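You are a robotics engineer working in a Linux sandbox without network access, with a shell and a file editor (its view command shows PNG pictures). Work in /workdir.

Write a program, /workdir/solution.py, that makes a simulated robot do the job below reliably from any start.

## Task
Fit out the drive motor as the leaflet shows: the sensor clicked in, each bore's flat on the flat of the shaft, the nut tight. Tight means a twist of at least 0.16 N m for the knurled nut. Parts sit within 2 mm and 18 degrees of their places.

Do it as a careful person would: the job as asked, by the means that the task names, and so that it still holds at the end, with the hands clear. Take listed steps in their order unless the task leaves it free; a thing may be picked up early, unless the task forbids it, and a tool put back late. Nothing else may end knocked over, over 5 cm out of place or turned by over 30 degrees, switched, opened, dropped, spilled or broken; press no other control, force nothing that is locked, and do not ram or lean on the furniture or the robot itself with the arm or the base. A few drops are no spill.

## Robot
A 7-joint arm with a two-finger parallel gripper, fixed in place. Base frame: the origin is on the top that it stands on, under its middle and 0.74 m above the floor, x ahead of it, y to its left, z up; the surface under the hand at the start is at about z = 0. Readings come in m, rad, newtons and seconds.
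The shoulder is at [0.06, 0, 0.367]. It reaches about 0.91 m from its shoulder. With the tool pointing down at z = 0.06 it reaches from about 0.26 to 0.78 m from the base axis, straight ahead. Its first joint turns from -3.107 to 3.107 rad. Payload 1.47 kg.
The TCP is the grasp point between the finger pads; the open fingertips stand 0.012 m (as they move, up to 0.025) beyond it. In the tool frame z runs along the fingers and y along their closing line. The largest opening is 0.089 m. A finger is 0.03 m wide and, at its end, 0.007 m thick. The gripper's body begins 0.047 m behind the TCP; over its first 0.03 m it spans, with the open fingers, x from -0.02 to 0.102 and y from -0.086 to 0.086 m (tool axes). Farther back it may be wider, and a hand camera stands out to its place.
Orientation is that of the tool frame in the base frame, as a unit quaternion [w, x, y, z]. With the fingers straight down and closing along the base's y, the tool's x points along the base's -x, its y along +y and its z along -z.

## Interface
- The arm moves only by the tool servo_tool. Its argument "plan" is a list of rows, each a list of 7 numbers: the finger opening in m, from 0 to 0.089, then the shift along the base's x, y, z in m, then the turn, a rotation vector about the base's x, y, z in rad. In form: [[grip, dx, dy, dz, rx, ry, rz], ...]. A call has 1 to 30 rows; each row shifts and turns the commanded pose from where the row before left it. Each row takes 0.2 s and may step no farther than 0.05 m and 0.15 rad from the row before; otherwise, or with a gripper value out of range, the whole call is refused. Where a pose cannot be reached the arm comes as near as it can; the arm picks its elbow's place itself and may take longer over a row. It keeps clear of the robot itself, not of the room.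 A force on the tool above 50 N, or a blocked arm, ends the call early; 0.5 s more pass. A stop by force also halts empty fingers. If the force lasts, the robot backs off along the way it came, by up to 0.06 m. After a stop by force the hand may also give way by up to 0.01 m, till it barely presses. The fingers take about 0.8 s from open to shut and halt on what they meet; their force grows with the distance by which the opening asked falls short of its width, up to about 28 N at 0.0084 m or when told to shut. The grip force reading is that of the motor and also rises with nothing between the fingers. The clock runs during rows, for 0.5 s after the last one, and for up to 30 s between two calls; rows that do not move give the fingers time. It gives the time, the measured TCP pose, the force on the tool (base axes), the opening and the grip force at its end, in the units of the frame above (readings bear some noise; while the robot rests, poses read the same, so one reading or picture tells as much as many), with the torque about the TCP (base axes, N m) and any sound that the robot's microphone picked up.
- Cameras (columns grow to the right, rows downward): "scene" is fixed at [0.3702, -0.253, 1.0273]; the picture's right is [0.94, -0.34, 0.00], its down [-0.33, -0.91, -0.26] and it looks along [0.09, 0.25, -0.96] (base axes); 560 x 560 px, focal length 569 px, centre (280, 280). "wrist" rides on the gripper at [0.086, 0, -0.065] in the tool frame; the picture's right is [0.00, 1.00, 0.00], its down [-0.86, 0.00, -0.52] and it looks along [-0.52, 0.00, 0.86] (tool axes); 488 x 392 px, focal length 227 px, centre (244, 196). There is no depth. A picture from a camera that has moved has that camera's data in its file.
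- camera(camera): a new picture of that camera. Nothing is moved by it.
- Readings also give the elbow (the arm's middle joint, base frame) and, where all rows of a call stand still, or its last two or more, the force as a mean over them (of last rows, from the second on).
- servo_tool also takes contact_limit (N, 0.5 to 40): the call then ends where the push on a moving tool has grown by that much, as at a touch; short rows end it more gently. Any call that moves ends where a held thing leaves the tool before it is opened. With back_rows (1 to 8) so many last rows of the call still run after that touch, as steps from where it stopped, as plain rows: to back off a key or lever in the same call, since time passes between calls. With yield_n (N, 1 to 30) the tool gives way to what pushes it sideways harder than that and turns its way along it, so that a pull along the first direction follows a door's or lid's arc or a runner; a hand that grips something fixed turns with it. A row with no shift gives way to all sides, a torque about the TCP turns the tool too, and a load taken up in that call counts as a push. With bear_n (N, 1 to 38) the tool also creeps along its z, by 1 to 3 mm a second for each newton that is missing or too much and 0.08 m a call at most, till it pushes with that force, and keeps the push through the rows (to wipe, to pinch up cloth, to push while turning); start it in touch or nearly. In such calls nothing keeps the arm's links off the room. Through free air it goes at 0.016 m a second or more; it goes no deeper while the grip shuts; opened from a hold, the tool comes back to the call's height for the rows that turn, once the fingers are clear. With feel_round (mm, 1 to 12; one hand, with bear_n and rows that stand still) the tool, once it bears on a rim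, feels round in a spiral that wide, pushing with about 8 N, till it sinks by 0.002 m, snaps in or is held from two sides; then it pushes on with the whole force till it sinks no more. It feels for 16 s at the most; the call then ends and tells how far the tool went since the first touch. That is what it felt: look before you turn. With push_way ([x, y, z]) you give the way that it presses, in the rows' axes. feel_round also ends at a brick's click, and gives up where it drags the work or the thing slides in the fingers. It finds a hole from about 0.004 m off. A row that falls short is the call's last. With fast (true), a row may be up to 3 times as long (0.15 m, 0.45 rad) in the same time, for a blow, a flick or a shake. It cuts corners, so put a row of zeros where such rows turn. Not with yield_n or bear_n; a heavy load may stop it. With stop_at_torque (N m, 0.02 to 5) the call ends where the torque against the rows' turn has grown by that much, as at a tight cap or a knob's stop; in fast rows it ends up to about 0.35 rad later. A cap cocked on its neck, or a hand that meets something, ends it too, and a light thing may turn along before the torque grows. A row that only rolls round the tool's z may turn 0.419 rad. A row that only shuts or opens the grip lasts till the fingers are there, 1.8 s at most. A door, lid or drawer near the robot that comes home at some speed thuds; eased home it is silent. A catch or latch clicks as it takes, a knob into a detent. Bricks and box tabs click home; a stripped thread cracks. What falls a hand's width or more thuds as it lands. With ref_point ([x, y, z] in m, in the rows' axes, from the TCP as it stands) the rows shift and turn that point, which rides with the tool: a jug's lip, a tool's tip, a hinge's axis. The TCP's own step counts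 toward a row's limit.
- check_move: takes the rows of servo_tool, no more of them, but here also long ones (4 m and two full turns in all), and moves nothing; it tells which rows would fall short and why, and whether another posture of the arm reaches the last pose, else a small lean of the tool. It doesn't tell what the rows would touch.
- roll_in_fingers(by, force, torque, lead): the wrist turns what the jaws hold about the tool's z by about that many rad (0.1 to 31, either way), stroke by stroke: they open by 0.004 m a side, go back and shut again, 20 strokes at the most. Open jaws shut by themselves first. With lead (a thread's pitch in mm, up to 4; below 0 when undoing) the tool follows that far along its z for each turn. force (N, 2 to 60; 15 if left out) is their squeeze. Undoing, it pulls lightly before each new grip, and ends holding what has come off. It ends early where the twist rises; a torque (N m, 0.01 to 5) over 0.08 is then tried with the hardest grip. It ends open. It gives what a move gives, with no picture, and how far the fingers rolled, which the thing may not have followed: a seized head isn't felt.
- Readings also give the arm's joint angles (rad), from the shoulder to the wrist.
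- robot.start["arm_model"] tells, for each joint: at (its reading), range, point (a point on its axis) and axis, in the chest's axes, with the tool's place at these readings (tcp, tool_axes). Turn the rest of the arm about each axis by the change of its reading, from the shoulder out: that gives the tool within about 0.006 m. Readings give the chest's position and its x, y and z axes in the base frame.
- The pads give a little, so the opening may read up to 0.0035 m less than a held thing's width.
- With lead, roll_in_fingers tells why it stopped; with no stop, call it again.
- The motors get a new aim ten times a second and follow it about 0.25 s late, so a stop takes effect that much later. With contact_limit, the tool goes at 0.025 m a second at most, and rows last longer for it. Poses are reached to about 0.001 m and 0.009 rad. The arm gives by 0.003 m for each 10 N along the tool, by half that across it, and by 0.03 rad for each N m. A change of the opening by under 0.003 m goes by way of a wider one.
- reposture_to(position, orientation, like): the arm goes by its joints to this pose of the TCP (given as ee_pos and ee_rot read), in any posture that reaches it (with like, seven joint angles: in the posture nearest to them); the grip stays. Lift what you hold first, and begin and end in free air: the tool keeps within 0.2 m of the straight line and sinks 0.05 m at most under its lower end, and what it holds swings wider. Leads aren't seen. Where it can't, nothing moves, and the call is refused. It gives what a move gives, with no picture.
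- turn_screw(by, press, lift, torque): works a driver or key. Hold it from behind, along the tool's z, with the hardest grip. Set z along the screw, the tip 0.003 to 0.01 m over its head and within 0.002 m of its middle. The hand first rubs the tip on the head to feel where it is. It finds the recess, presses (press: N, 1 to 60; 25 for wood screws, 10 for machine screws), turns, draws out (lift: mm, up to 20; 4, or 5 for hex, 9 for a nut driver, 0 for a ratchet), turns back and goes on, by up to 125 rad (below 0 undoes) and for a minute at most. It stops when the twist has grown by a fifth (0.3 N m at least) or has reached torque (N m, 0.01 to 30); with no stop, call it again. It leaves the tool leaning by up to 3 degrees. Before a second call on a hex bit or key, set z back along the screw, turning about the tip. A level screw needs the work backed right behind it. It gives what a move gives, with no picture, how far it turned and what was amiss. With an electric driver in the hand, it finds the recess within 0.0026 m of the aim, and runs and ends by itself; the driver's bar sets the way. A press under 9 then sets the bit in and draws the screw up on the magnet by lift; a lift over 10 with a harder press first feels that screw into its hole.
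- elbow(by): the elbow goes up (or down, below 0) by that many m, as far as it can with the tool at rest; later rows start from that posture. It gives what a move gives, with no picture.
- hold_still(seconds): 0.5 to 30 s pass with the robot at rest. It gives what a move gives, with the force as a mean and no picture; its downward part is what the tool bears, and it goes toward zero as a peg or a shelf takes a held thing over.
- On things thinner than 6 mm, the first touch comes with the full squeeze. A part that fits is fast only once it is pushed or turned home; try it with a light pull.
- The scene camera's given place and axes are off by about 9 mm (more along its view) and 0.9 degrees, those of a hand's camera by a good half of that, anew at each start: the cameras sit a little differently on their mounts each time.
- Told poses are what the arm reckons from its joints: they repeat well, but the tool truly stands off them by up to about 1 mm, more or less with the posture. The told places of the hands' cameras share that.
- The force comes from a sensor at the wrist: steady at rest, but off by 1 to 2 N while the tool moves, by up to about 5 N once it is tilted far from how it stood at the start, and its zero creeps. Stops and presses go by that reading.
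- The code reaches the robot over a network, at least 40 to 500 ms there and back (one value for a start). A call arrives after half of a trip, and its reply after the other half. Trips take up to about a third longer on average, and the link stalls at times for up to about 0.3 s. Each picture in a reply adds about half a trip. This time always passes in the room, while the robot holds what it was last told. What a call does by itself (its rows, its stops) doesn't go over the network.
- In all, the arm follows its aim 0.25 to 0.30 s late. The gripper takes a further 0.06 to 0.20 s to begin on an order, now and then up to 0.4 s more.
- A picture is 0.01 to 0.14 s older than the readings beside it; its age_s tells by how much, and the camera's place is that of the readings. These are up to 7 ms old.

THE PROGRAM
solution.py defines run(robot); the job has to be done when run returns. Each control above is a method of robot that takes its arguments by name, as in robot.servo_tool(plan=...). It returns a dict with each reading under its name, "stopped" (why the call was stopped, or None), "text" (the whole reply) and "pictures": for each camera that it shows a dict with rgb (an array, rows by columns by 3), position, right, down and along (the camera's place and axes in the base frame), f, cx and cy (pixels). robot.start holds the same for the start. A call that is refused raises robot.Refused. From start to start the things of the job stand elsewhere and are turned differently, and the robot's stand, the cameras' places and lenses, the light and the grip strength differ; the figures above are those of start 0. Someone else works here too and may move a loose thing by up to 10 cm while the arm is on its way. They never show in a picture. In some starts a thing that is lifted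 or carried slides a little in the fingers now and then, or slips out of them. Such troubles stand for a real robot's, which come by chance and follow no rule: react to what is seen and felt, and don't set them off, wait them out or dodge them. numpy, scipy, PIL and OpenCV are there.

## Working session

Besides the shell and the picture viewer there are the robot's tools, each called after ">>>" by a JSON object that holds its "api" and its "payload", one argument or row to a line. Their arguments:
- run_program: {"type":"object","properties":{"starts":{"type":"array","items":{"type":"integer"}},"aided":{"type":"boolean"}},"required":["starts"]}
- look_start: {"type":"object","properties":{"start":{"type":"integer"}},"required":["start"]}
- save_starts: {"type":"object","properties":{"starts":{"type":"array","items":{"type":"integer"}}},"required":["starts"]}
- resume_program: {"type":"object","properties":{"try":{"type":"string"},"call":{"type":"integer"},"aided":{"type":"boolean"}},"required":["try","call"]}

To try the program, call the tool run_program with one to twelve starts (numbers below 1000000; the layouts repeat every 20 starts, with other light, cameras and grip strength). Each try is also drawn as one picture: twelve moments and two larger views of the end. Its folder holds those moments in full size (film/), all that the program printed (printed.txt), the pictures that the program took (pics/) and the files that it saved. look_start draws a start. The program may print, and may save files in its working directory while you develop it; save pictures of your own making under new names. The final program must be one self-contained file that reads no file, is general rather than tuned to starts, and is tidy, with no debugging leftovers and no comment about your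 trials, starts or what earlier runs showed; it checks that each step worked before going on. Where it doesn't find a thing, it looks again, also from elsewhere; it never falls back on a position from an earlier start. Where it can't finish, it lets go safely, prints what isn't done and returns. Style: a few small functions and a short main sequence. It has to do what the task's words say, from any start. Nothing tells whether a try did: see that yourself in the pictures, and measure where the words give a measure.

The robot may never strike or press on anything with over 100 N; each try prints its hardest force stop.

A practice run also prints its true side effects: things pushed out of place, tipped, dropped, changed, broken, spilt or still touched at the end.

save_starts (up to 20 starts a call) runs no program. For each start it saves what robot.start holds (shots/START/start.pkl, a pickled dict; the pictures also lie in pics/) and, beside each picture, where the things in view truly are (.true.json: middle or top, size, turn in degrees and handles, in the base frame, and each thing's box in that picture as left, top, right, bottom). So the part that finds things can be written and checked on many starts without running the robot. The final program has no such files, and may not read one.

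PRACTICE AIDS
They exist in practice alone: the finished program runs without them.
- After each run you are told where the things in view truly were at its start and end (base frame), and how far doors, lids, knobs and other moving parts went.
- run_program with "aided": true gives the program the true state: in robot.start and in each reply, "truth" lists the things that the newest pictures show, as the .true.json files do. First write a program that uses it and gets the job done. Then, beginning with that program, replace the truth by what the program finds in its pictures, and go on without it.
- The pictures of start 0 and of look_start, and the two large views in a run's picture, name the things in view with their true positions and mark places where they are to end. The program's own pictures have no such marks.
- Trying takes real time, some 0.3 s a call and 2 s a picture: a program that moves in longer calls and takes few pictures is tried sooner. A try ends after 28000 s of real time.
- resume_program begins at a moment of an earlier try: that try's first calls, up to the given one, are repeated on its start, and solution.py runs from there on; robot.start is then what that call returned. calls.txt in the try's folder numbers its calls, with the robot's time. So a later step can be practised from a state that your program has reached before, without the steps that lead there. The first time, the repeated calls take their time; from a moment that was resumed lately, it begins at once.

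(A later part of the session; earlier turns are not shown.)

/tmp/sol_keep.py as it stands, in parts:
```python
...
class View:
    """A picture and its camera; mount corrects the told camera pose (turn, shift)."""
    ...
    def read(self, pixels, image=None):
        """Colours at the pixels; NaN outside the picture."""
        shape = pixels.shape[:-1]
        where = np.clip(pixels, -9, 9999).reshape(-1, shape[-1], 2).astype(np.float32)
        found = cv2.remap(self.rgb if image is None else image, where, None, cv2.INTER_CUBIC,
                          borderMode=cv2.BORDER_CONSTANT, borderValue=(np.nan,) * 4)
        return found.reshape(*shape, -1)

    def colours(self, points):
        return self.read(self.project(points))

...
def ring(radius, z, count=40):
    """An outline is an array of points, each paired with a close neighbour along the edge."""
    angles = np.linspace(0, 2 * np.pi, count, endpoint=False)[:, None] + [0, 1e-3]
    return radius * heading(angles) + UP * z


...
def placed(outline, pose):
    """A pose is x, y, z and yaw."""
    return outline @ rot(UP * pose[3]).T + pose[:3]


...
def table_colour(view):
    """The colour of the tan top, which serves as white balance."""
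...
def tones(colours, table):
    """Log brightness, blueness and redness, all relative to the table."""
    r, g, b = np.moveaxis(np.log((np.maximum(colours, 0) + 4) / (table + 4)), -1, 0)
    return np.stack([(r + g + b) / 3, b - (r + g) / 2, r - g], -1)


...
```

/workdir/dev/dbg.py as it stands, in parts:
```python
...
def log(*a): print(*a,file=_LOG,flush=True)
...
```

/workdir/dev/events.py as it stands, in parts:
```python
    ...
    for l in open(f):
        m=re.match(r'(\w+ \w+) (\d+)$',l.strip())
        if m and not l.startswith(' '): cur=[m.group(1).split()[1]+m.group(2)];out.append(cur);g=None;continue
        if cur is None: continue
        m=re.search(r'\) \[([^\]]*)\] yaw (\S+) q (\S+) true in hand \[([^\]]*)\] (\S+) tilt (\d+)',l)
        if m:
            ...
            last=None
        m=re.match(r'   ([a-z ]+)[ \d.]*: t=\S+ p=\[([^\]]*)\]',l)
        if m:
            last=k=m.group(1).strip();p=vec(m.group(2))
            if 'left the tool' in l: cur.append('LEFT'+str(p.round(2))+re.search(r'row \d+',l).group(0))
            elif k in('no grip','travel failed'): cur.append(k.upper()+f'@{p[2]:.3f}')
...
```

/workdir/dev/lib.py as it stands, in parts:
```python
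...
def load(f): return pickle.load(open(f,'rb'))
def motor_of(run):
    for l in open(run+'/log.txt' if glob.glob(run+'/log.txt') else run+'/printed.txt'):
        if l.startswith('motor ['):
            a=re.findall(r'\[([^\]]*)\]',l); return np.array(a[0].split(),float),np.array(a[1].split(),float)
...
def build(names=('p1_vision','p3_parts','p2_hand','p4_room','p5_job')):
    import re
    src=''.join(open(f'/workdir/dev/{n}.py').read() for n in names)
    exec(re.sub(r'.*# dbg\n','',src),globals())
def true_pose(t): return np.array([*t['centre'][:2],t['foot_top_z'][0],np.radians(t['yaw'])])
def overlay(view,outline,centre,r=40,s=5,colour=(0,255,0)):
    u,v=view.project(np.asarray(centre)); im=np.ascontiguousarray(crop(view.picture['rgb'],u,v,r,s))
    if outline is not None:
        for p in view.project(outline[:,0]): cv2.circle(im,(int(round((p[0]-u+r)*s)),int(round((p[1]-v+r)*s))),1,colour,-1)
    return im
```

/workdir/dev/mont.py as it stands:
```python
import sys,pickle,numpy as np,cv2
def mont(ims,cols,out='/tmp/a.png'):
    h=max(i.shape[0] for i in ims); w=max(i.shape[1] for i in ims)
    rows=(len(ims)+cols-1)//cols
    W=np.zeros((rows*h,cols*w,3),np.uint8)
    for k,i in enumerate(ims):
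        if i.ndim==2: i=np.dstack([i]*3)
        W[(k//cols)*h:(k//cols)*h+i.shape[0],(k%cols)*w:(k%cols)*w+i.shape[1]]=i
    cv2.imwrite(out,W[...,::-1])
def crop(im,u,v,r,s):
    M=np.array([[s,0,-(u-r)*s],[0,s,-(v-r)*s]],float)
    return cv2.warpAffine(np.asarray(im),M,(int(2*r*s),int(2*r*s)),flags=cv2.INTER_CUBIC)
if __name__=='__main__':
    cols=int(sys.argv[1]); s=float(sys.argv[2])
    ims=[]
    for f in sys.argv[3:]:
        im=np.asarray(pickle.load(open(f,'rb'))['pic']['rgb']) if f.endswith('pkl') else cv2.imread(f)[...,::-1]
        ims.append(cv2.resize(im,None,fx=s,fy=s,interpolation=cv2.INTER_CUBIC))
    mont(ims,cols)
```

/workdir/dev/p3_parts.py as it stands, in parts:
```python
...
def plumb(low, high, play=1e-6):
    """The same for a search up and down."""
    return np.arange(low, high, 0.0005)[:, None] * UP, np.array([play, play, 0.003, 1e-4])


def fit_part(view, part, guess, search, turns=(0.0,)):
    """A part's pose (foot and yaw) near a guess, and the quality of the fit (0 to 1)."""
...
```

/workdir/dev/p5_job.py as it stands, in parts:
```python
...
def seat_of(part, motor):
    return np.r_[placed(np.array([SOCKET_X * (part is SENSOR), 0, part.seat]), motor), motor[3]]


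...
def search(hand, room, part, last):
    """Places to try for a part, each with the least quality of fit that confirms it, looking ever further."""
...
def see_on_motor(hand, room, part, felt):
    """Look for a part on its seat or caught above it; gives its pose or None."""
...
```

View /tmp/a.png

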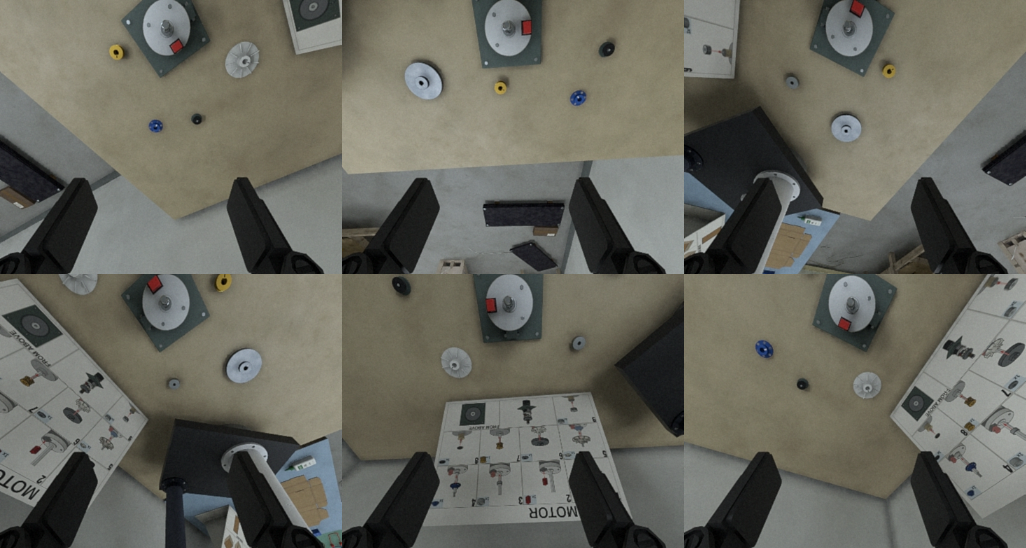

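>>> {"api": "run_program", "payload": {
  "starts": [70,71,72,73,74,75,76,77,78,79,65,67],
  "aided": true
}}

```text
start 70: the program ran to its end; ended at 439 s after 246 calls; force stops 0; side effects: none; picture: runs/024_start70/film.png
truly, at the start (base frame, m): shaft spacer middle [0.435, -0.029, 0.005], turned -6.0 degrees; magnet disc middle [0.67, -0.314, 0.007], turned -112.0 degrees; cooling fan middle [0.514, -0.481, 0.01], turned 77.0 degrees; iron flywheel middle [0.28, -0.02, 0.012], turned -35.0 degrees; belt pulley middle [0.403, 0.033, 0.01], turned -53.0 degrees; thrust washer middle [0.58, -0.396, 0.014], turned -45.0 degrees; speed sensor middle [0.564, -0.304, 0.012], turned 99.0 degrees; knurled nut middle [0.284, -0.148, 0.007], turned -103.0 degrees
truly, at the end (base frame, m): cooling fan middle [0.459, -0.205, 0.121], turned -44.0 degrees; belt pulley middle [0.403, 0.033, 0.01], turned -53.0 degrees; thrust washer middle [0.58, -0.396, 0.014], turned -45.0 degrees
Not fitted: iron flywheel, belt pulley, thrust washer, knurled nut

start 71: the program ran to its end; ended at 559 s after 245 calls; force stops 0; side effects: none; picture: runs/024_start71/film.png
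truly, at the start (base frame, m): shaft spacer middle [0.321, 0.445, 0.005], turned -150.0 degrees; magnet disc middle [0.305, 0.653, 0.007], turned 120.0 degrees; cooling fan middle [0.385, 0.372, 0.01], turned 117.0 degrees; iron flywheel middle [0.161, 0.272, 0.012], turned 75.0 degrees; belt pulley middle [0.025, 0.395, 0.01], turned 19.0 degrees; thrust washer middle [0.361, 0.615, 0.014], turned 45.0 degrees; speed sensor middle [0.255, 0.445, 0.012], turned 81.0 degrees; knurled nut middle [0.023, 0.516, 0.007], turned -178.0 degrees
truly, at the end (base frame, m): iron flywheel middle [0.17, 0.495, 0.143], turned 48.0 degrees; belt pulley middle [0.169, 0.495, 0.165], turned 45.0 degrees; knurled nut middle [0.17, 0.495, 0.187], turned 115.0 degrees; motor leaflet middle [-0.05, 0.703, 0.133], turned 38.0 degrees
All parts are on and the nut is tight.

start 72: the program ran to its end; ended at 473 s after 209 calls; force stops 0; side effects: none; picture: runs/024_start72/film.png
truly, at the start (base frame, m): shaft spacer middle [0.373, 0.188, 0.005], turned 146.0 degrees; magnet disc middle [0.67, -0.351, 0.007], turned 120.0 degrees; cooling fan middle [0.699, -0.157, 0.01], turned -65.0 degrees; iron flywheel middle [0.299, 0.258, 0.012], turned 15.0 degrees; belt pulley middle [0.332, 0.114, 0.01], turned -109.0 degrees; thrust washer middle [0.58, -0.255, 0.014], turned -45.0 degrees; speed sensor middle [0.378, -0.216, 0.012], turned 119.0 degrees; knurled nut middle [0.636, -0.081, 0.007], turned 60.0 degrees
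truly, at the end (base frame, m): iron flywheel middle [0.459, -0.064, 0.143], turned -45.0 degrees; belt pulley middle [0.46, -0.064, 0.165], turned -44.0 degrees; knurled nut middle [0.46, -0.064, 0.187], turned 59.0 degrees; motor leaflet middle [0.685, 0.145, 0.133], turned -40.0 degrees
All parts are on and the nut is tight.

start 73: the program ran to its end; ended at 491 s after 215 calls; force stops 0; side effects: none; picture: runs/024_start73/film.png
truly, at the start (base frame, m): shaft spacer middle [0.634, -0.148, 0.005], turned -24.0 degrees; magnet disc middle [0.701, -0.308, 0.007], turned 148.0 degrees; cooling fan middle [0.714, -0.115, 0.01], turned -131.0 degrees; iron flywheel middle [0.407, 0.04, 0.012], turned 140.0 degrees; belt pulley middle [0.346, -0.171, 0.01], turned 79.0 degrees; thrust washer middle [0.615, -0.29, 0.014], turned -45.0 degrees; speed sensor middle [0.527, -0.262, 0.012], turned -173.0 degrees; knurled nut middle [0.311, 0.086, 0.007], turned -96.0 degrees; motor leaflet middle [0.767, 0.088, 0.133], turned -49.0 degrees
truly, at the end (base frame, m): iron flywheel middle [0.495, -0.099, 0.143], turned -44.0 degrees; belt pulley middle [0.495, -0.099, 0.165], turned -47.0 degrees; knurled nut middle [0.495, -0.099, 0.187], turned -127.0 degrees; motor leaflet middle [0.767, 0.088, 0.133], turned -49.0 degrees
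All parts are on and the nut is tight.

start 74: the program ran to its end; ended at 512 s after 220 calls; force stops 0; side effects: none; picture: runs/024_start74/film.png
truly, at the start (base frame, m): shaft spacer middle [0.231, 0.662, 0.005], turned -130.0 degrees; magnet disc middle [0.299, 0.169, 0.007], turned 85.0 degrees; cooling fan middle [0.111, 0.349, 0.01], turned -98.0 degrees; iron flywheel middle [0.388, 0.677, 0.012], turned -17.0 degrees; belt pulley middle [0.389, 0.278, 0.01], turned 95.0 degrees; thrust washer middle [0.23, 0.16, 0.014], turned -90.0 degrees; speed sensor middle [0.424, 0.456, 0.012], turned 52.0 degrees; knurled nut middle [0.331, 0.521, 0.007], turned 105.0 degrees; motor leaflet middle [0.605, 0.355, 0.133], turned -90.0 degrees
truly, at the end (base frame, m): iron flywheel middle [0.28, 0.38, 0.143], turned -90.0 degrees; belt pulley middle [0.28, 0.38, 0.165], turned -90.0 degrees; knurled nut middle [0.28, 0.38, 0.187], turned 99.0 degrees; motor leaflet middle [0.605, 0.355, 0.133], turned -90.0 degrees
All parts are on and the nut is tight.

start 75: the program ran to its end; ended at 464 s after 208 calls; force stops 0; side effects: none; picture: runs/024_start75/film.png
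truly, at the start (base frame, m): shaft spacer middle [0.365, 0.154, 0.005], turned -141.0 degrees; magnet disc middle [0.494, -0.357, 0.007], turned 146.0 degrees; cooling fan middle [0.684, -0.177, 0.01], turned -114.0 degrees; iron flywheel middle [0.3, -0.189, 0.012], turned -1.0 degrees; belt pulley middle [0.315, 0.008, 0.01], turned 169.0 degrees; thrust washer middle [0.544, -0.29, 0.014], turned -45.0 degrees; speed sensor middle [0.436, 0.069, 0.012], turned -110.0 degrees; knurled nut middle [0.505, 0.001, 0.007], turned 118.0 degrees
truly, at the end (base frame, m): cooling fan middle [0.424, -0.099, 0.121], turned -45.0 degrees; iron flywheel middle [0.424, -0.099, 0.143], turned -45.0 degrees; belt pulley middle [0.424, -0.099, 0.165], turned -45.0 degrees; speed sensor middle [0.446, -0.121, 0.097], turned 136.0 degrees; knurled nut middle [0.424, -0.099, 0.187], turned 90.0 degrees; motor leaflet middle [0.656, 0.143, 0.133], turned -44.0 degrees
All parts are on and the nut is tight.

start 76: the program ran to its end; ended at 491 s after 207 calls; force stops 0; side effects: none; picture: runs/024_start76/film.png
truly, at the start (base frame, m): shaft spacer middle [0.21, 0.199, 0.005], turned -166.0 degrees; magnet disc middle [0.462, -0.175, 0.007], turned -39.0 degrees; cooling fan middle [0.556, 0.021, 0.01], turned 170.0 degrees; iron flywheel middle [0.336, 0.168, 0.012], turned 89.0 degrees; belt pulley middle [0.48, 0.133, 0.01], turned 2.0 degrees; thrust washer middle [0.544, -0.219, 0.014], turned -45.0 degrees; speed sensor middle [0.436, -0.315, 0.012], turned 32.0 degrees; knurled nut middle [0.312, 0.022, 0.007], turned 57.0 degrees; motor leaflet middle [0.644, 0.185, 0.133], turned -46.0 degrees
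truly, at the end (base frame, m): iron flywheel middle [0.424, -0.028, 0.143], turned -46.0 degrees; belt pulley middle [0.425, -0.028, 0.165], turned -45.0 degrees; knurled nut middle [0.424, -0.028, 0.187], turned 115.0 degrees; motor leaflet middle [0.644, 0.185, 0.133], turned -46.0 degrees
All parts are on and the nut is tight.

start 77: the program ran to its end; ended at 653 s after 270 calls; force stops 0; side effects: none; picture: runs/024_start77/film.png
truly, at the start (base frame, m): shaft spacer middle [0.293, -0.194, 0.005], turned 60.0 degrees; magnet disc middle [0.492, -0.314, 0.007], turned 0.0 degrees; cooling fan middle [0.598, -0.43, 0.01], turned 56.0 degrees; iron flywheel middle [0.398, 0.026, 0.012], turned 42.0 degrees; belt pulley middle [0.406, -0.363, 0.01], turned -130.0 degrees; thrust washer middle [0.544, -0.361, 0.014], turned -45.0 degrees; speed sensor middle [0.635, -0.291, 0.012], turned -168.0 degrees; knurled nut middle [0.322, -0.128, 0.007], turned 119.0 degrees; motor leaflet middle [0.662, 0.019, 0.133], turned -48.0 degrees
truly, at the end (base frame, m): iron flywheel middle [0.424, -0.17, 0.143], turned -46.0 degrees; belt pulley middle [0.425, -0.17, 0.165], turned -44.0 degrees; knurled nut middle [0.424, -0.17, 0.187], turned 157.0 degrees; motor leaflet middle [0.662, 0.019, 0.133], turned -48.0 degrees
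All parts are on and the nut is tight.

start 78: the program ran to its end; ended at 457 s after 200 calls; force stops 0; side effects: none; picture: runs/024_start78/film.png
truly, at the start (base frame, m): shaft spacer middle [0.604, -0.154, 0.005], turned -85.0 degrees; magnet disc middle [0.548, 0.01, 0.007], turned 82.0 degrees; cooling fan middle [0.73, -0.173, 0.01], turned 122.0 degrees; iron flywheel middle [0.251, 0.073, 0.012], turned 29.0 degrees; belt pulley middle [0.309, 0.19, 0.01], turned 9.0 degrees; thrust washer middle [0.544, -0.29, 0.014], turned -45.0 degrees; speed sensor middle [0.375, 0.004, 0.012], turned 170.0 degrees; knurled nut middle [0.292, -0.019, 0.007], turned 150.0 degrees
truly, at the end (base frame, m): iron flywheel middle [0.424, -0.099, 0.143], turned -42.0 degrees; belt pulley middle [0.425, -0.099, 0.165], turned -44.0 degrees; knurled nut middle [0.424, -0.099, 0.187], turned 132.0 degrees; motor leaflet middle [0.598, 0.194, 0.133], turned -46.0 degrees
All parts are on and the nut is tight.

start 79: the program ran to its end; ended at 481 s after 222 calls; force stops 0; side effects: none; picture: runs/024_start79/film.png
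truly, at the start (base frame, m): shaft spacer middle [0.386, 0.038, 0.005], turned 111.0 degrees; magnet disc middle [0.689, -0.323, 0.007], turned -99.0 degrees; cooling fan middle [0.608, -0.09, 0.01], turned -144.0 degrees; iron flywheel middle [0.26, 0.018, 0.012], turned -55.0 degrees; belt pulley middle [0.317, 0.102, 0.01], turned -158.0 degrees; thrust washer middle [0.58, -0.255, 0.014], turned -45.0 degrees; speed sensor middle [0.58, -0.199, 0.012], turned 62.0 degrees; knurled nut middle [0.329, -0.162, 0.007], turned 70.0 degrees; motor leaflet middle [0.727, 0.077, 0.133], turned -48.0 degrees
truly, at the end (base frame, m): iron flywheel middle [0.46, -0.064, 0.143], turned -42.0 degrees; belt pulley middle [0.46, -0.063, 0.165], turned -46.0 degrees; knurled nut middle [0.46, -0.064, 0.187], turned 92.0 degrees; motor leaflet middle [0.727, 0.077, 0.133], turned -48.0 degrees
All parts are on and the nut is tight.

start 65: the program ran to its end; ended at 893 s after 460 calls; force stops 0; side effects: none; picture: runs/024_start65/film.png
truly, at the start (base frame, m): shaft spacer middle [0.113, 0.477, 0.005], turned -30.0 degrees; magnet disc middle [0.487, 0.128, 0.007], turned -144.0 degrees; cooling fan middle [0.495, 0.422, 0.01], turned -172.0 degrees; iron flywheel middle [0.154, 0.286, 0.012], turned 24.0 degrees; belt pulley middle [0.255, 0.423, 0.01], turned 74.0 degrees; thrust washer middle [0.64, 0.23, 0.014], turned 0.0 degrees; speed sensor middle [0.522, 0.266, 0.012], turned -102.0 degrees; knurled nut middle [0.404, 0.133, 0.007], turned 101.0 degrees; motor leaflet middle [0.377, 0.597, 0.133], turned 3.0 degrees
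truly, at the end (base frame, m): iron flywheel middle [0.42, 0.28, 0.143], turned 2.0 degrees; belt pulley middle [0.437, 0.477, 0.014], turned -8.0 degrees; knurled nut middle [0.42, 0.28, 0.187], turned 118.0 degrees; motor leaflet middle [0.377, 0.597, 0.133], turned 3.0 degrees
All parts are on and the nut is tight.

start 67: the program ran to its end; ended at 447 s after 195 calls; force stops 0; side effects: none; picture: runs/024_start67/film.png
truly, at the start (base frame, m): shaft spacer middle [0.27, 0.331, 0.005], turned -105.0 degrees; magnet disc middle [0.618, 0.291, 0.007], turned -99.0 degrees; cooling fan middle [0.406, 0.469, 0.01], turned 175.0 degrees; iron flywheel middle [0.291, 0.065, 0.012], turned 77.0 degrees; belt pulley middle [0.442, 0.179, 0.01], turned 103.0 degrees; thrust washer middle [0.573, 0.403, 0.014], turned 45.0 degrees; speed sensor middle [0.342, 0.402, 0.012], turned 48.0 degrees; knurled nut middle [0.21, 0.231, 0.007], turned 25.0 degrees
truly, at the end (base frame, m): iron flywheel middle [0.382, 0.283, 0.143], turned 45.0 degrees; belt pulley middle [0.382, 0.283, 0.165], turned 44.0 degrees; knurled nut middle [0.382, 0.283, 0.187], turned 25.0 degrees; motor leaflet middle [0.154, 0.505, 0.133], turned 46.0 degrees
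All parts are on and the nut is tight.
```

```bash
cd /workdir; python3 dev/events.py runs/024_* | sed 's/ | [a-z]*0\( f\)\?\( |\|$\)/ |/g; s/ | [a-z]*0\( f\)\?\( |\|$\)/ |/g' | cut -c1-700
```

```text
024_start65 sensor0 aside | sensor1 f | disc0 SLID[-2.5  0.5 -0.8  0. ]t4 | pulley0 LEFT[0.26 0.42 0.24]row 6 q0.33 | pulley1 askew90 q0.08 ([0.239, 0.46, 0.014], 90, 53) askew90 comb comb NOPLAN TRAVEL FAILED@0.078 q0.31 ([0.239, 0.46, 0.014], 90, 74) askew90 LEFT[0.24 0.45 0.32]row 8 | pulley2 q0.27 askew90 q0.34 aside | pulley3 askew90 aside | pulley4 askew90 aside | pulley5 askew90 SLID[ 0.7 -0.7 -0.3 -0.1]t90 |
024_start67 sensor0 f | spacer0 SLID[0.3 2.2 0.  0.1]t0 | fan0 SLID[ 1.   1.8 -1.1  0. ]t0 | washer0 SLID[ 0.7 -1.3 -1.9  0.9]t2 |
024_start70 sensor0 aside | sensor1 q0.06 ([0.329, -0.42, 0.012], 0, 25) | flywheel0 SLID[-0.4  0.  -5.9  1.7]t0 LEFT[ 0.46 -0.21  0.28]row 15 | flywheel1 q0.04 ([0.184, -0.038, 0.041], 90, 54) comb comb NOPLAN NOPLAN ([0.184, -0.038, 0.041], 90, 68) comb comb NOPLAN NOPLAN
024_start71 sensor0 q0.17 ([0.312, 0.389, 0.012], 0, 20) f | flywheel0 | nut0 LEFT[0.02 0.52 0.24]row 6 q0.2 | nut1 f
024_start72 sensor0 | flywheel0 |
024_start73 sensor0 f | flywheel0 |
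024_start74 sensor0 | flywheel0 aside | flywheel1 |
024_start75 sensor0 f | flywheel0 |
024_start76 sensor0 f | flywheel0 SLID[-1.4  0.  -4.7  0.4]t5 |
024_start77 sensor0 SLID[-0.4 -0.7 -2.1 -0.1]t0 | spacer0 SLID[-0.6 -0.1 -0.5 -6.3]t0 | fan0 LEFT[ 0.43 -0.17  0.25]row 17 q0.21 | fan1 OFF[185.3 110.3   1. ] ([0.484, -0.246, 0.015], 7, 41) q0.34 SLID[-0.5  0.4  0.2  0. ]t7 q0.33 aside | fan2 | flywheel0 SLID[ 1.5  0.3 -4.7 -1. ]t4 |
024_start78 sensor0 f f | flywheel0 |
024_start79 sensor0 | fan0 aside | fan1 | nut0
```

```bash
cd /workdir; cat > dev/cl.sh <<'E'
# usage: cl.sh RUN FROM TO
awk "/^$2/,/^${3:-zzzz}/" runs/$1/log.txt | sed 's/hardest press.*stops so far: [0-9]*//; s/ q=\[[^]]*\]//; s/array//g; s/seen-true(hand axes)/err/; s/the force on the tool changed by as much.*/touch/; s/  */ /g; s/true in hand/in/' | cut -c1-170
E
sh dev/cl.sh 024_start65 "belt pulley 2" "thrust washer 0"; python3 - <<'E'
exec(open('/workdir/dev/lib.py').read()); build()
ims=[]
fs=[f for f in sorted(glob.glob('/workdir/runs/024_start65/d_*wrist*')) if load(f)['part']=='belt pulley']
for f in fs[-20:]:
    d=load(f); im=np.ascontiguousarray(d['pic']['rgb'][100:300,144:344]); cv2.putText(im,f.split('/')[-1][2:5]+f.split('wrist')[-1][:7],(2,12),0,0.45,(255,0,0)); ims.append(im)
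mont(ims,5,'/tmp/a.png')
E
```

```text
belt pulley 2
 plan (([0.2303, 0.4088, 0.029 ]), ([-1.199, 0. , 0.03 ]), True, False, 0.0579)
 #77 err [-7.8 1.9 5. ] yaw 55.0 q 0.27 in [ 23.5 -4.8 -84.5] -53.2 tilt 90 
 plan (([0.233, 0.393, 0.029]), ([-1.199, 0. , 0.03 ]), True, False, 0.0546)
 #78 err [ 2.3 -0.7 5. ] yaw 92.7 q 0.58 in [ 8. -1.8 -84.8] -53.1 tilt 90 askew
 plan (([0.2257, 0.3873, 0.0299]), ([ 8.913, -0.4 , 0.03 ]), False, True, 0.0511)
 #79 err [ 3.1 -1.8 5. ] yaw 101.8 q 0.47 in [-27.7 -2.4 -81.4] 87.4 tilt 90 askew
 plan (([0.2231, 0.3915, 0.0299]), ([ 9.071, -0.4 , 0.03 ]), False, True, 0.0429)
 #80 err [2.1 1.3 5. ] yaw 85.0 q 0.49 in [-32.1 1.2 -81. ] 78.2 tilt 90 askew
 plan (([0.2238, 0.3904, 0.0299]), ([ 8.779, -0.4 , 0.03 ]), False, True, 0.047)
 #81 err [17.9 1.4 5. ] yaw -20.0 q 0.34 in [-30.4 -1.8 -80.7] 94.9 tilt 90 
 plan (([0.2188, 0.3946, 0.029 ]), ([8.779, 0. , 0.03 ]), True, False, 0.0558)
 gripped: t=504.8 p=[0.218, 0.3957, 0.0293] F=[-0.4, 0.2, 0.2] w=0.0279 stops so far: 1
 plan (([0.2203, 0.3938, 0.025 ]), ([2.784, 0. , 0.03 ]), False, False, 0.0494)
 aside [0.2203 0.3938 0. ]
 carried: t=510.5 p=[0.2202, 0.3938, 0.0693] F=[-0.3, -0.2, -0.9] w=0.0279 stops so far: 1
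 set down: t=513.6 p=[0.2204, 0.3942, 0.0293] F=[-0.1, 0.0, -0.3] w=0.0279 stops so far: 1 stopped in row 12: touch
belt pulley 3
 plan (([0.2203, 0.3938, 0.029 ]), ([2.79, 0. , 0.03]), True, False, 0.0517)
 #83 err [16. 1.6 5. ] yaw -68.0 q 0.36 in [-19.5 -1.8 -83.4] 94.0 tilt 90 askew
 plan (([0.2143, 0.3953, 0.0329]), ([ 2.79, -0.4 , 0.03]), False, True, 0.0447)
 #84 err [ 2.3 -0.6 5. ] yaw -80.6 q 0.54 in [-44.4 -2.4 -83.3] 94.2 tilt 90 askew
 plan (([0.2274, 0.3905, 0.0299]), ([ 3.027, -0.4 , 0.03 ]), False, True, 0.047)
 #85 err [2.3 2.2 5. ] yaw -94.4 q 0.53 in [-31.6 1.1 -81. ] 80.5 tilt 90 askew
 plan (([0.2273, 0.3895, 0.0299]), ([ 2.785, -0.4 , 0.03 ]), False, True, 0.047)
 #86 err [ 2.4 -0.2 5. ] yaw -82.6 q 0.54 in [-31.7 -3. -80.6] 94.5 tilt 90 askew
 plan (([0.2272, 0.3905, 0.0299]), ([ 2.992, -0.4 , 0.03 ]), False, True, 0.047)
 #87 err [18.8 0. 5. ] yaw -9.0 q 0.39 in [-32.2 0.5 -79.8] 82.4 tilt 90 
 plan (([0.2204, 0.3907, 0.029 ]), ([2.992, 0. , 0.03 ]), True, False, 0.0517)
 gripped: t=554.6 p=[0.2197, 0.39, 0.0292] F=[-0.3, 0.2, -0.3] w=0.0279 stops so far: 1
 plan (([0.2203, 0.3888, 0.025 ]), ([2.78, 0. , 0.03]), False, False, 0.0535)
 aside [0.2203 0.3888 0. ]
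 carried: t=560.0 p=[0.2196, 0.3884, 0.0705] F=[-0.1, -0.2, -0.8] w=0.0279 stops so far: 1
 set down: t=563.2 p=[0.22, 0.3888, 0.0286] F=[0.0, -0.2, -0.4] w=0.0279 stops so far: 1 stopped in row 13: touch
belt pulley 4
 plan (([0.2203, 0.3888, 0.029 ]), ([2.781, 0. , 0.03 ]), True, False, 0.0558)
 #89 err [15.5 -0.2 5. ] yaw 78.0 q 0.55 in [-19.5 1.5 -84.2] 86.7 tilt 90 
 plan (([0.2236, 0.3867, 0.029 ]), ([6.054, 0. , 0.03 ]), True, False, 0.0558)
 #90 err [ 1. -0.8 5. ] yaw 92.8 q 0.53 in [ 15.7 -2.6 -84.4] -100.8 tilt 90 askew
 plan (([0.2297, 0.3835, 0.0299]), ([ 9.055, -0.4 , 0.03 ]), False, True, 0.0511)
 #91 err [ 1.9 -1.8 5. ] yaw 101.6 q 0.42 in [-28.7 -0.8 -80.2] 87.3 tilt 90 askew
 plan (([0.2273, 0.3854, 0.0299]), ([ 9.208, -0.4 , 0.03 ]), False, True, 0.0511)
 #92 err [16.9 -1.6 5. ] yaw -3.0 q 0.41 in [-30.4 2.1 -80.7] 78.2 tilt 90 
 plan (([0.2218, 0.3861, 0.029 ]), ([9.208, 0. , 0.03 ]), True, False, 0.0558)
 gripped: t=611.6 p=[0.2226, 0.3865, 0.0287] F=[-0.3, -0.4, -0.1] w=0.0275 stops so far: 1
 plan (([0.2203, 0.3888, 0.025 ]), ([2.78, 0. , 0.03]), False, False, 0.0535)
 aside [0.2203 0.3888 0. ]
 carried: t=617.1 p=[0.22, 0.3872, 0.0693] F=[0.0, 0.0, -1.1] w=0.0275 stops so far: 1
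 set down: t=620.2 p=[0.2198, 0.388, 0.0285] F=[0.0, 0.0, -0.2] w=0.0275 stops so far: 1 stopped in row 13: touch
belt pulley 5
 plan (([0.2203, 0.3888, 0.029 ]), ([2.781, 0. , 0.03 ]), True, False, 0.0558)
 #94 err [15.9 -0.2 5. ] yaw -81.0 q 0.38 in [-18.9 0.7 -83.6] 88.7 tilt 90 askew
 plan (([0.2131, 0.3902, 0.0329]), ([ 2.781, -0.4 , 0.03 ]), False, True, 0.0488)
 #95 err [0.6 1.5 5. ] yaw -95.0 q 0.49 in [-45.3 -0.7 -83.1] 88.7 tilt 90 askew
 plan (([0.2272, 0.3843, 0.0299]), ([ 2.67, -0.4 , 0.03]), False, True, 0.0511)
 #96 err [ 1.9 -0.8 5. ] yaw -79.7 q 0.46 in [-30.7 -1.8 -80.4] 95.0 tilt 90 askew
 plan (([0.2261, 0.3846, 0.0299]), ([ 2.937, -0.4 , 0.03 ]), False, True, 0.0511)
 #97 err [17.6 -0.6 5. ] yaw -5.0 q 0.45 in [-30.3 1.2 -81. ] 79.8 tilt 90 
 plan (([0.2199, 0.3852, 0.029 ]), ([2.937, 0. , 0.03 ]), True, False, 0.0558)
 gripped: t=655.6 p=[0.2198, 0.3848, 0.0287] F=[-0.1, -0.1, -0.1] w=0.0279 stops so far: 1
 #98 err [16.3 -0.2 5. ] yaw -12.0 q 0.39 in [-19.8 0.8 -33.7] 86.8 tilt 90 
 carried: t=666.5 p=[0.4209, 0.2755, 0.243] F=[-0.1, -0.1, -1.0] w=0.0279 stops so far: 1
 #99 err [17.6 -0.6 5.3] yaw -11.9 q -1 in [-19.1 0.1 -34. ] 86.7 tilt 90 
 #99 err [17.6 -0.6 5.1] yaw -11.9 q 0.41 in [-19.1 0.1 -34. ] 86.7 tilt 90 
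 off goal [-0.252 -1.9412 -0.858 ] 0.2551284005779177
 down 0.1839: t=671.3 p=[0.4207, 0.2777, 0.1831] F=[0.0, -0.3, 0.2] w=0.0279 stops so far: 1
 released: t=674.1 p=[0.4206, 0.2776, 0.1831] F=[0.1, -0.3, 0.2] w=0.0437 heard: thud stops so far: 1
 #101 err [187.2 -66.9 157.8] yaw 7.8 q 0.38 in [-188.8 67.5 -240.3] 67.1 tilt 90 
 guess [0.6362 0.2282 0. ] 0.96
thrust washer 0
```

View /tmp/a.png

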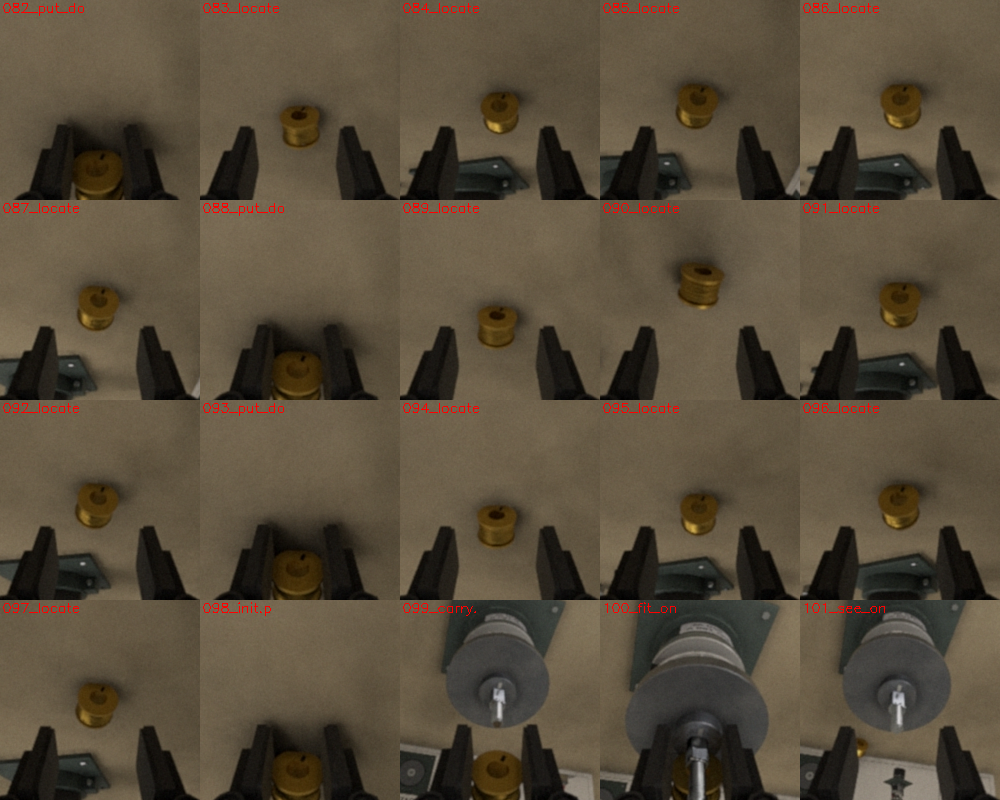

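```bash
cd /workdir; cat > /tmp/t4.py <<'E'
exec(open('/workdir/dev/lib.py').read()); build()
import os
NAMES={p.name:p for p in PARTS}
# how dropped parts came to rest
for run in sorted(glob.glob('runs/01[1-9]_*')+glob.glob('runs/02[0-9]_*')):
    f=run+'/log.txt' if os.path.exists(run+'/log.txt') else run+'/printed.txt'
    L=open(f).read().split('\n'); part=None; out=[]
    for i,l in enumerate(L):
        m=re.match(r'(\w+ \w+) (\d+)$',l)
        if m: part=m.group(1)
        if 'left the tool' in l and part:
            p=re.search(r'p=\[([^\]]*)\]',l); tilt=None
            for k in L[i+1:i+25]:
                m=re.search(r'tilt (\d+)',k) or re.search(r'note \(\[[^\]]*\], (\d+)',k)
                if m: tilt=m.group(1)
                if 'gripped' in k or 'no grip' in k: break
            mo=motor_of(run)[0]; pp=np.array(p.group(1).split(','),float)
            out.append(f"{part.split()[1]}:{tilt}{'M' if np.hypot(*(pp-mo[:3])[:2])<0.12 else ''}")
    if out: print(run[5:],*out,end=' ; ')
print()
from collections import defaultdict
S=defaultdict(list); U=defaultdict(list)
for run in sorted(glob.glob('runs/01[79]_*')+glob.glob('runs/02[34]_*')):
    mo=motor_of(run)[0]
    for f in sorted(glob.glob(run+'/d_*see_on_motor.pkl')):
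        d=load(f); part=NAMES[d['part']]; v=View(d['pic'],d['mount']); seat=seat_of(part,mo); t=d['truth'].get(part.name)
        on=t is not None and np.linalg.norm(true_pose(t)[:3]-seat[:3])<0.004
        q=fit_part(v,part,seat,plumb(-0.002,0.002,0.0003))[1]
        (S if on else U)[part.name].append(q)
        k=PARTS.index(part)
        if on and 0<k<7:
            nx=PARTS[k+1]; U[nx.name].append(fit_part(v,nx,seat_of(nx,mo),plumb(-0.002,0.002,0.0003))[1])
for n in NAMES: print(n,'on',len(S[n]),np.sort(S[n])[:5].round(2),'off',len(U[n]),np.sort(U[n])[::-1][:5].round(2))
E
python3 /tmp/t4.py
```

```text
014_start0 flywheel:0 pulley:0 ; 015_start2 flywheel:0 ; 016_start11 sensor:0M ; 016_start8 disc:NoneM ; 017_start5 flywheel:0 ; 018_start41 fan:0M ; 019_start44 disc:0M disc:0M flywheel:0 flywheel:8M pulley:0M ; 019_start47 flywheel:0 flywheel:0 ; 021_start45 fan:0 flywheel:0M pulley:180 pulley:90 ; 021_start46 pulley:0 ; 022_start49 disc:0M flywheel:0 nut:0 ; 023_start60 spacer:180M flywheel:0 ; 023_start65 disc:180 ; 023_start66 pulley:90 pulley:0M ; 024_start65 pulley:90 pulley:90 ; 024_start70 flywheel:90M ; 024_start71 nut:0 ; 024_start77 fan:7M ; 
speed sensor on 4 [0.3  0.32 0.34 0.39] off 0 []
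shaft spacer on 28 [0.44 0.47 0.52 0.53 0.55] off 3 [0.44 0.44 0.34]
magnet disc on 26 [0.55 0.56 0.57 0.58 0.58] off 34 [0.3  0.29 0.28 0.28 0.28]
cooling fan on 26 [0.48 0.51 0.53 0.55 0.56] off 29 [0.31 0.3  0.3  0.29 0.29]
iron flywheel on 25 [0.61 0.62 0.62 0.64 0.69] off 41 [0.34 0.3  0.28 0.28 0.26]
belt pulley on 24 [0.48 0.53 0.56 0.56 0.59] off 38 [0.44 0.44 0.41 0.41 0.39]
thrust washer on 24 [0.48 0.58 0.58 0.59 0.61] off 25 [0.55 0.39 0.39 0.38 0.36]
knurled nut on 25 [0.47 0.55 0.56 0.58 0.59] off 27 [0.34 0.34 0.31 0.31 0.3 ]
```

```bash
cd /workdir; cat > /tmp/t5.py <<'E'
exec(open('/workdir/dev/lib.py').read()); build()
NAMES={p.name:p for p in PARTS}
from collections import defaultdict
S=defaultdict(list); U=defaultdict(list)
def tone_at(v,part,pose):
    pts=placed(ring((part.bore+part.hub)/2 if part.bore else 0.003,part.height)[:,0],pose)
    return np.nanmedian(tones(v.colours(pts),table_colour(v)),0)
for run in sorted(glob.glob('runs/01[79]_*')+glob.glob('runs/02[34]_*')):
    mo=motor_of(run)[0]
    for f in sorted(glob.glob(run+'/d_*see_on_motor.pkl')):
        d=load(f); part=NAMES[d['part']]; v=View(d['pic'],d['mount']); seat=seat_of(part,mo); t=d['truth'].get(part.name)
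        on=t is not None and np.linalg.norm(true_pose(t)[:3]-seat[:3])<0.004
        p,q=fit_part(v,part,seat,plumb(-0.002,0.002,0.0003))
        (S if on else U)[part.name].append(np.r_[tone_at(v,part,p),q])
        k=PARTS.index(part)
        if on and 0<k<7:
            nx=PARTS[k+1]; p,q=fit_part(v,nx,seat_of(nx,mo),plumb(-0.002,0.002,0.0003)); U[nx.name].append(np.r_[tone_at(v,nx,p),q])
for n in NAMES:
    print(n,NAMES[n].tone)
    for k,D in (('on ',S),('off',U)):
        if D[n]: a=np.array(D[n]); print('  ',k,a.min(0).round(2),a.max(0).round(2))
E
python3 /tmp/t5.py; python3 - <<'E'
exec(open('/workdir/dev/lib.py').read()); build()
fs=sorted(glob.glob('/workdir/runs/024_start70/d_*survey*'))[-6:]
ims=[]
for f in fs:
    d=load(f); v=View(d['pic'],d['mount']); ims.append(overlay(v,None,[0.184,-0.038,0.04],r=60,s=2.5))
mont(ims,6,'/tmp/a.png')
E
```

```text
speed sensor (-0.54, -0.38, 0.86)
   on  [-0.65 -0.37  0.89  0.3 ] [-0.5  -0.29  1.02  0.39]
shaft spacer (-0.05, 0.2, -0.08)
   on  [-0.25  0.24 -0.12  0.44] [ 0.55  0.28 -0.08  0.69]
   off [ 0.06  0.25 -0.09  0.34] [ 0.4   0.25 -0.09  0.44]
magnet disc (-0.54, 0.89, -0.41)
   on  [-0.7   0.61 -0.56  0.55] [-0.36  1.06 -0.23  0.78]
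   off [-0.22  0.22 -0.12  0.17] [ 0.6   0.29 -0.07  0.3 ]
cooling fan (0.23, 0.2, -0.07)
   on  [ 0.15  0.21 -0.09  0.48] [ 0.32  0.24 -0.07  0.74]
   off [-0.75  0.44 -0.5   0.18] [-0.26  1.   -0.14  0.31]
iron flywheel (0.1, 0.26, -0.1)
   on  [-0.37  0.26 -0.12  0.61] [ 0.25  0.3  -0.1   0.84]
   off [ 0.07  0.21 -0.09  0.15] [ 0.37  0.24 -0.07  0.34]
belt pulley (-0.1, -0.61, 0.11)
   on  [-0.58 -0.77 -0.03  0.48] [ 0.59 -0.26  0.15  0.83]
   off [-0.4   0.25 -0.12  0.17] [ 0.45  0.31 -0.1   0.44]
thrust washer (-1.2, 0.23, -0.11)
   on  [-1.55  0.27 -0.11  0.48] [-0.38  0.31 -0.08  0.78]
   off [-0.66 -0.71 -0.1   0.19] [0.62 0.28 0.14 0.55]
knurled nut (0.28, 0.23, -0.1)
   on  [-0.15  0.18 -0.13  0.47] [ 0.8   0.32 -0.05  0.77]
   off [-0.28  0.01 -0.09  0.17] [ 0.19  0.23 -0.01  0.34]
```

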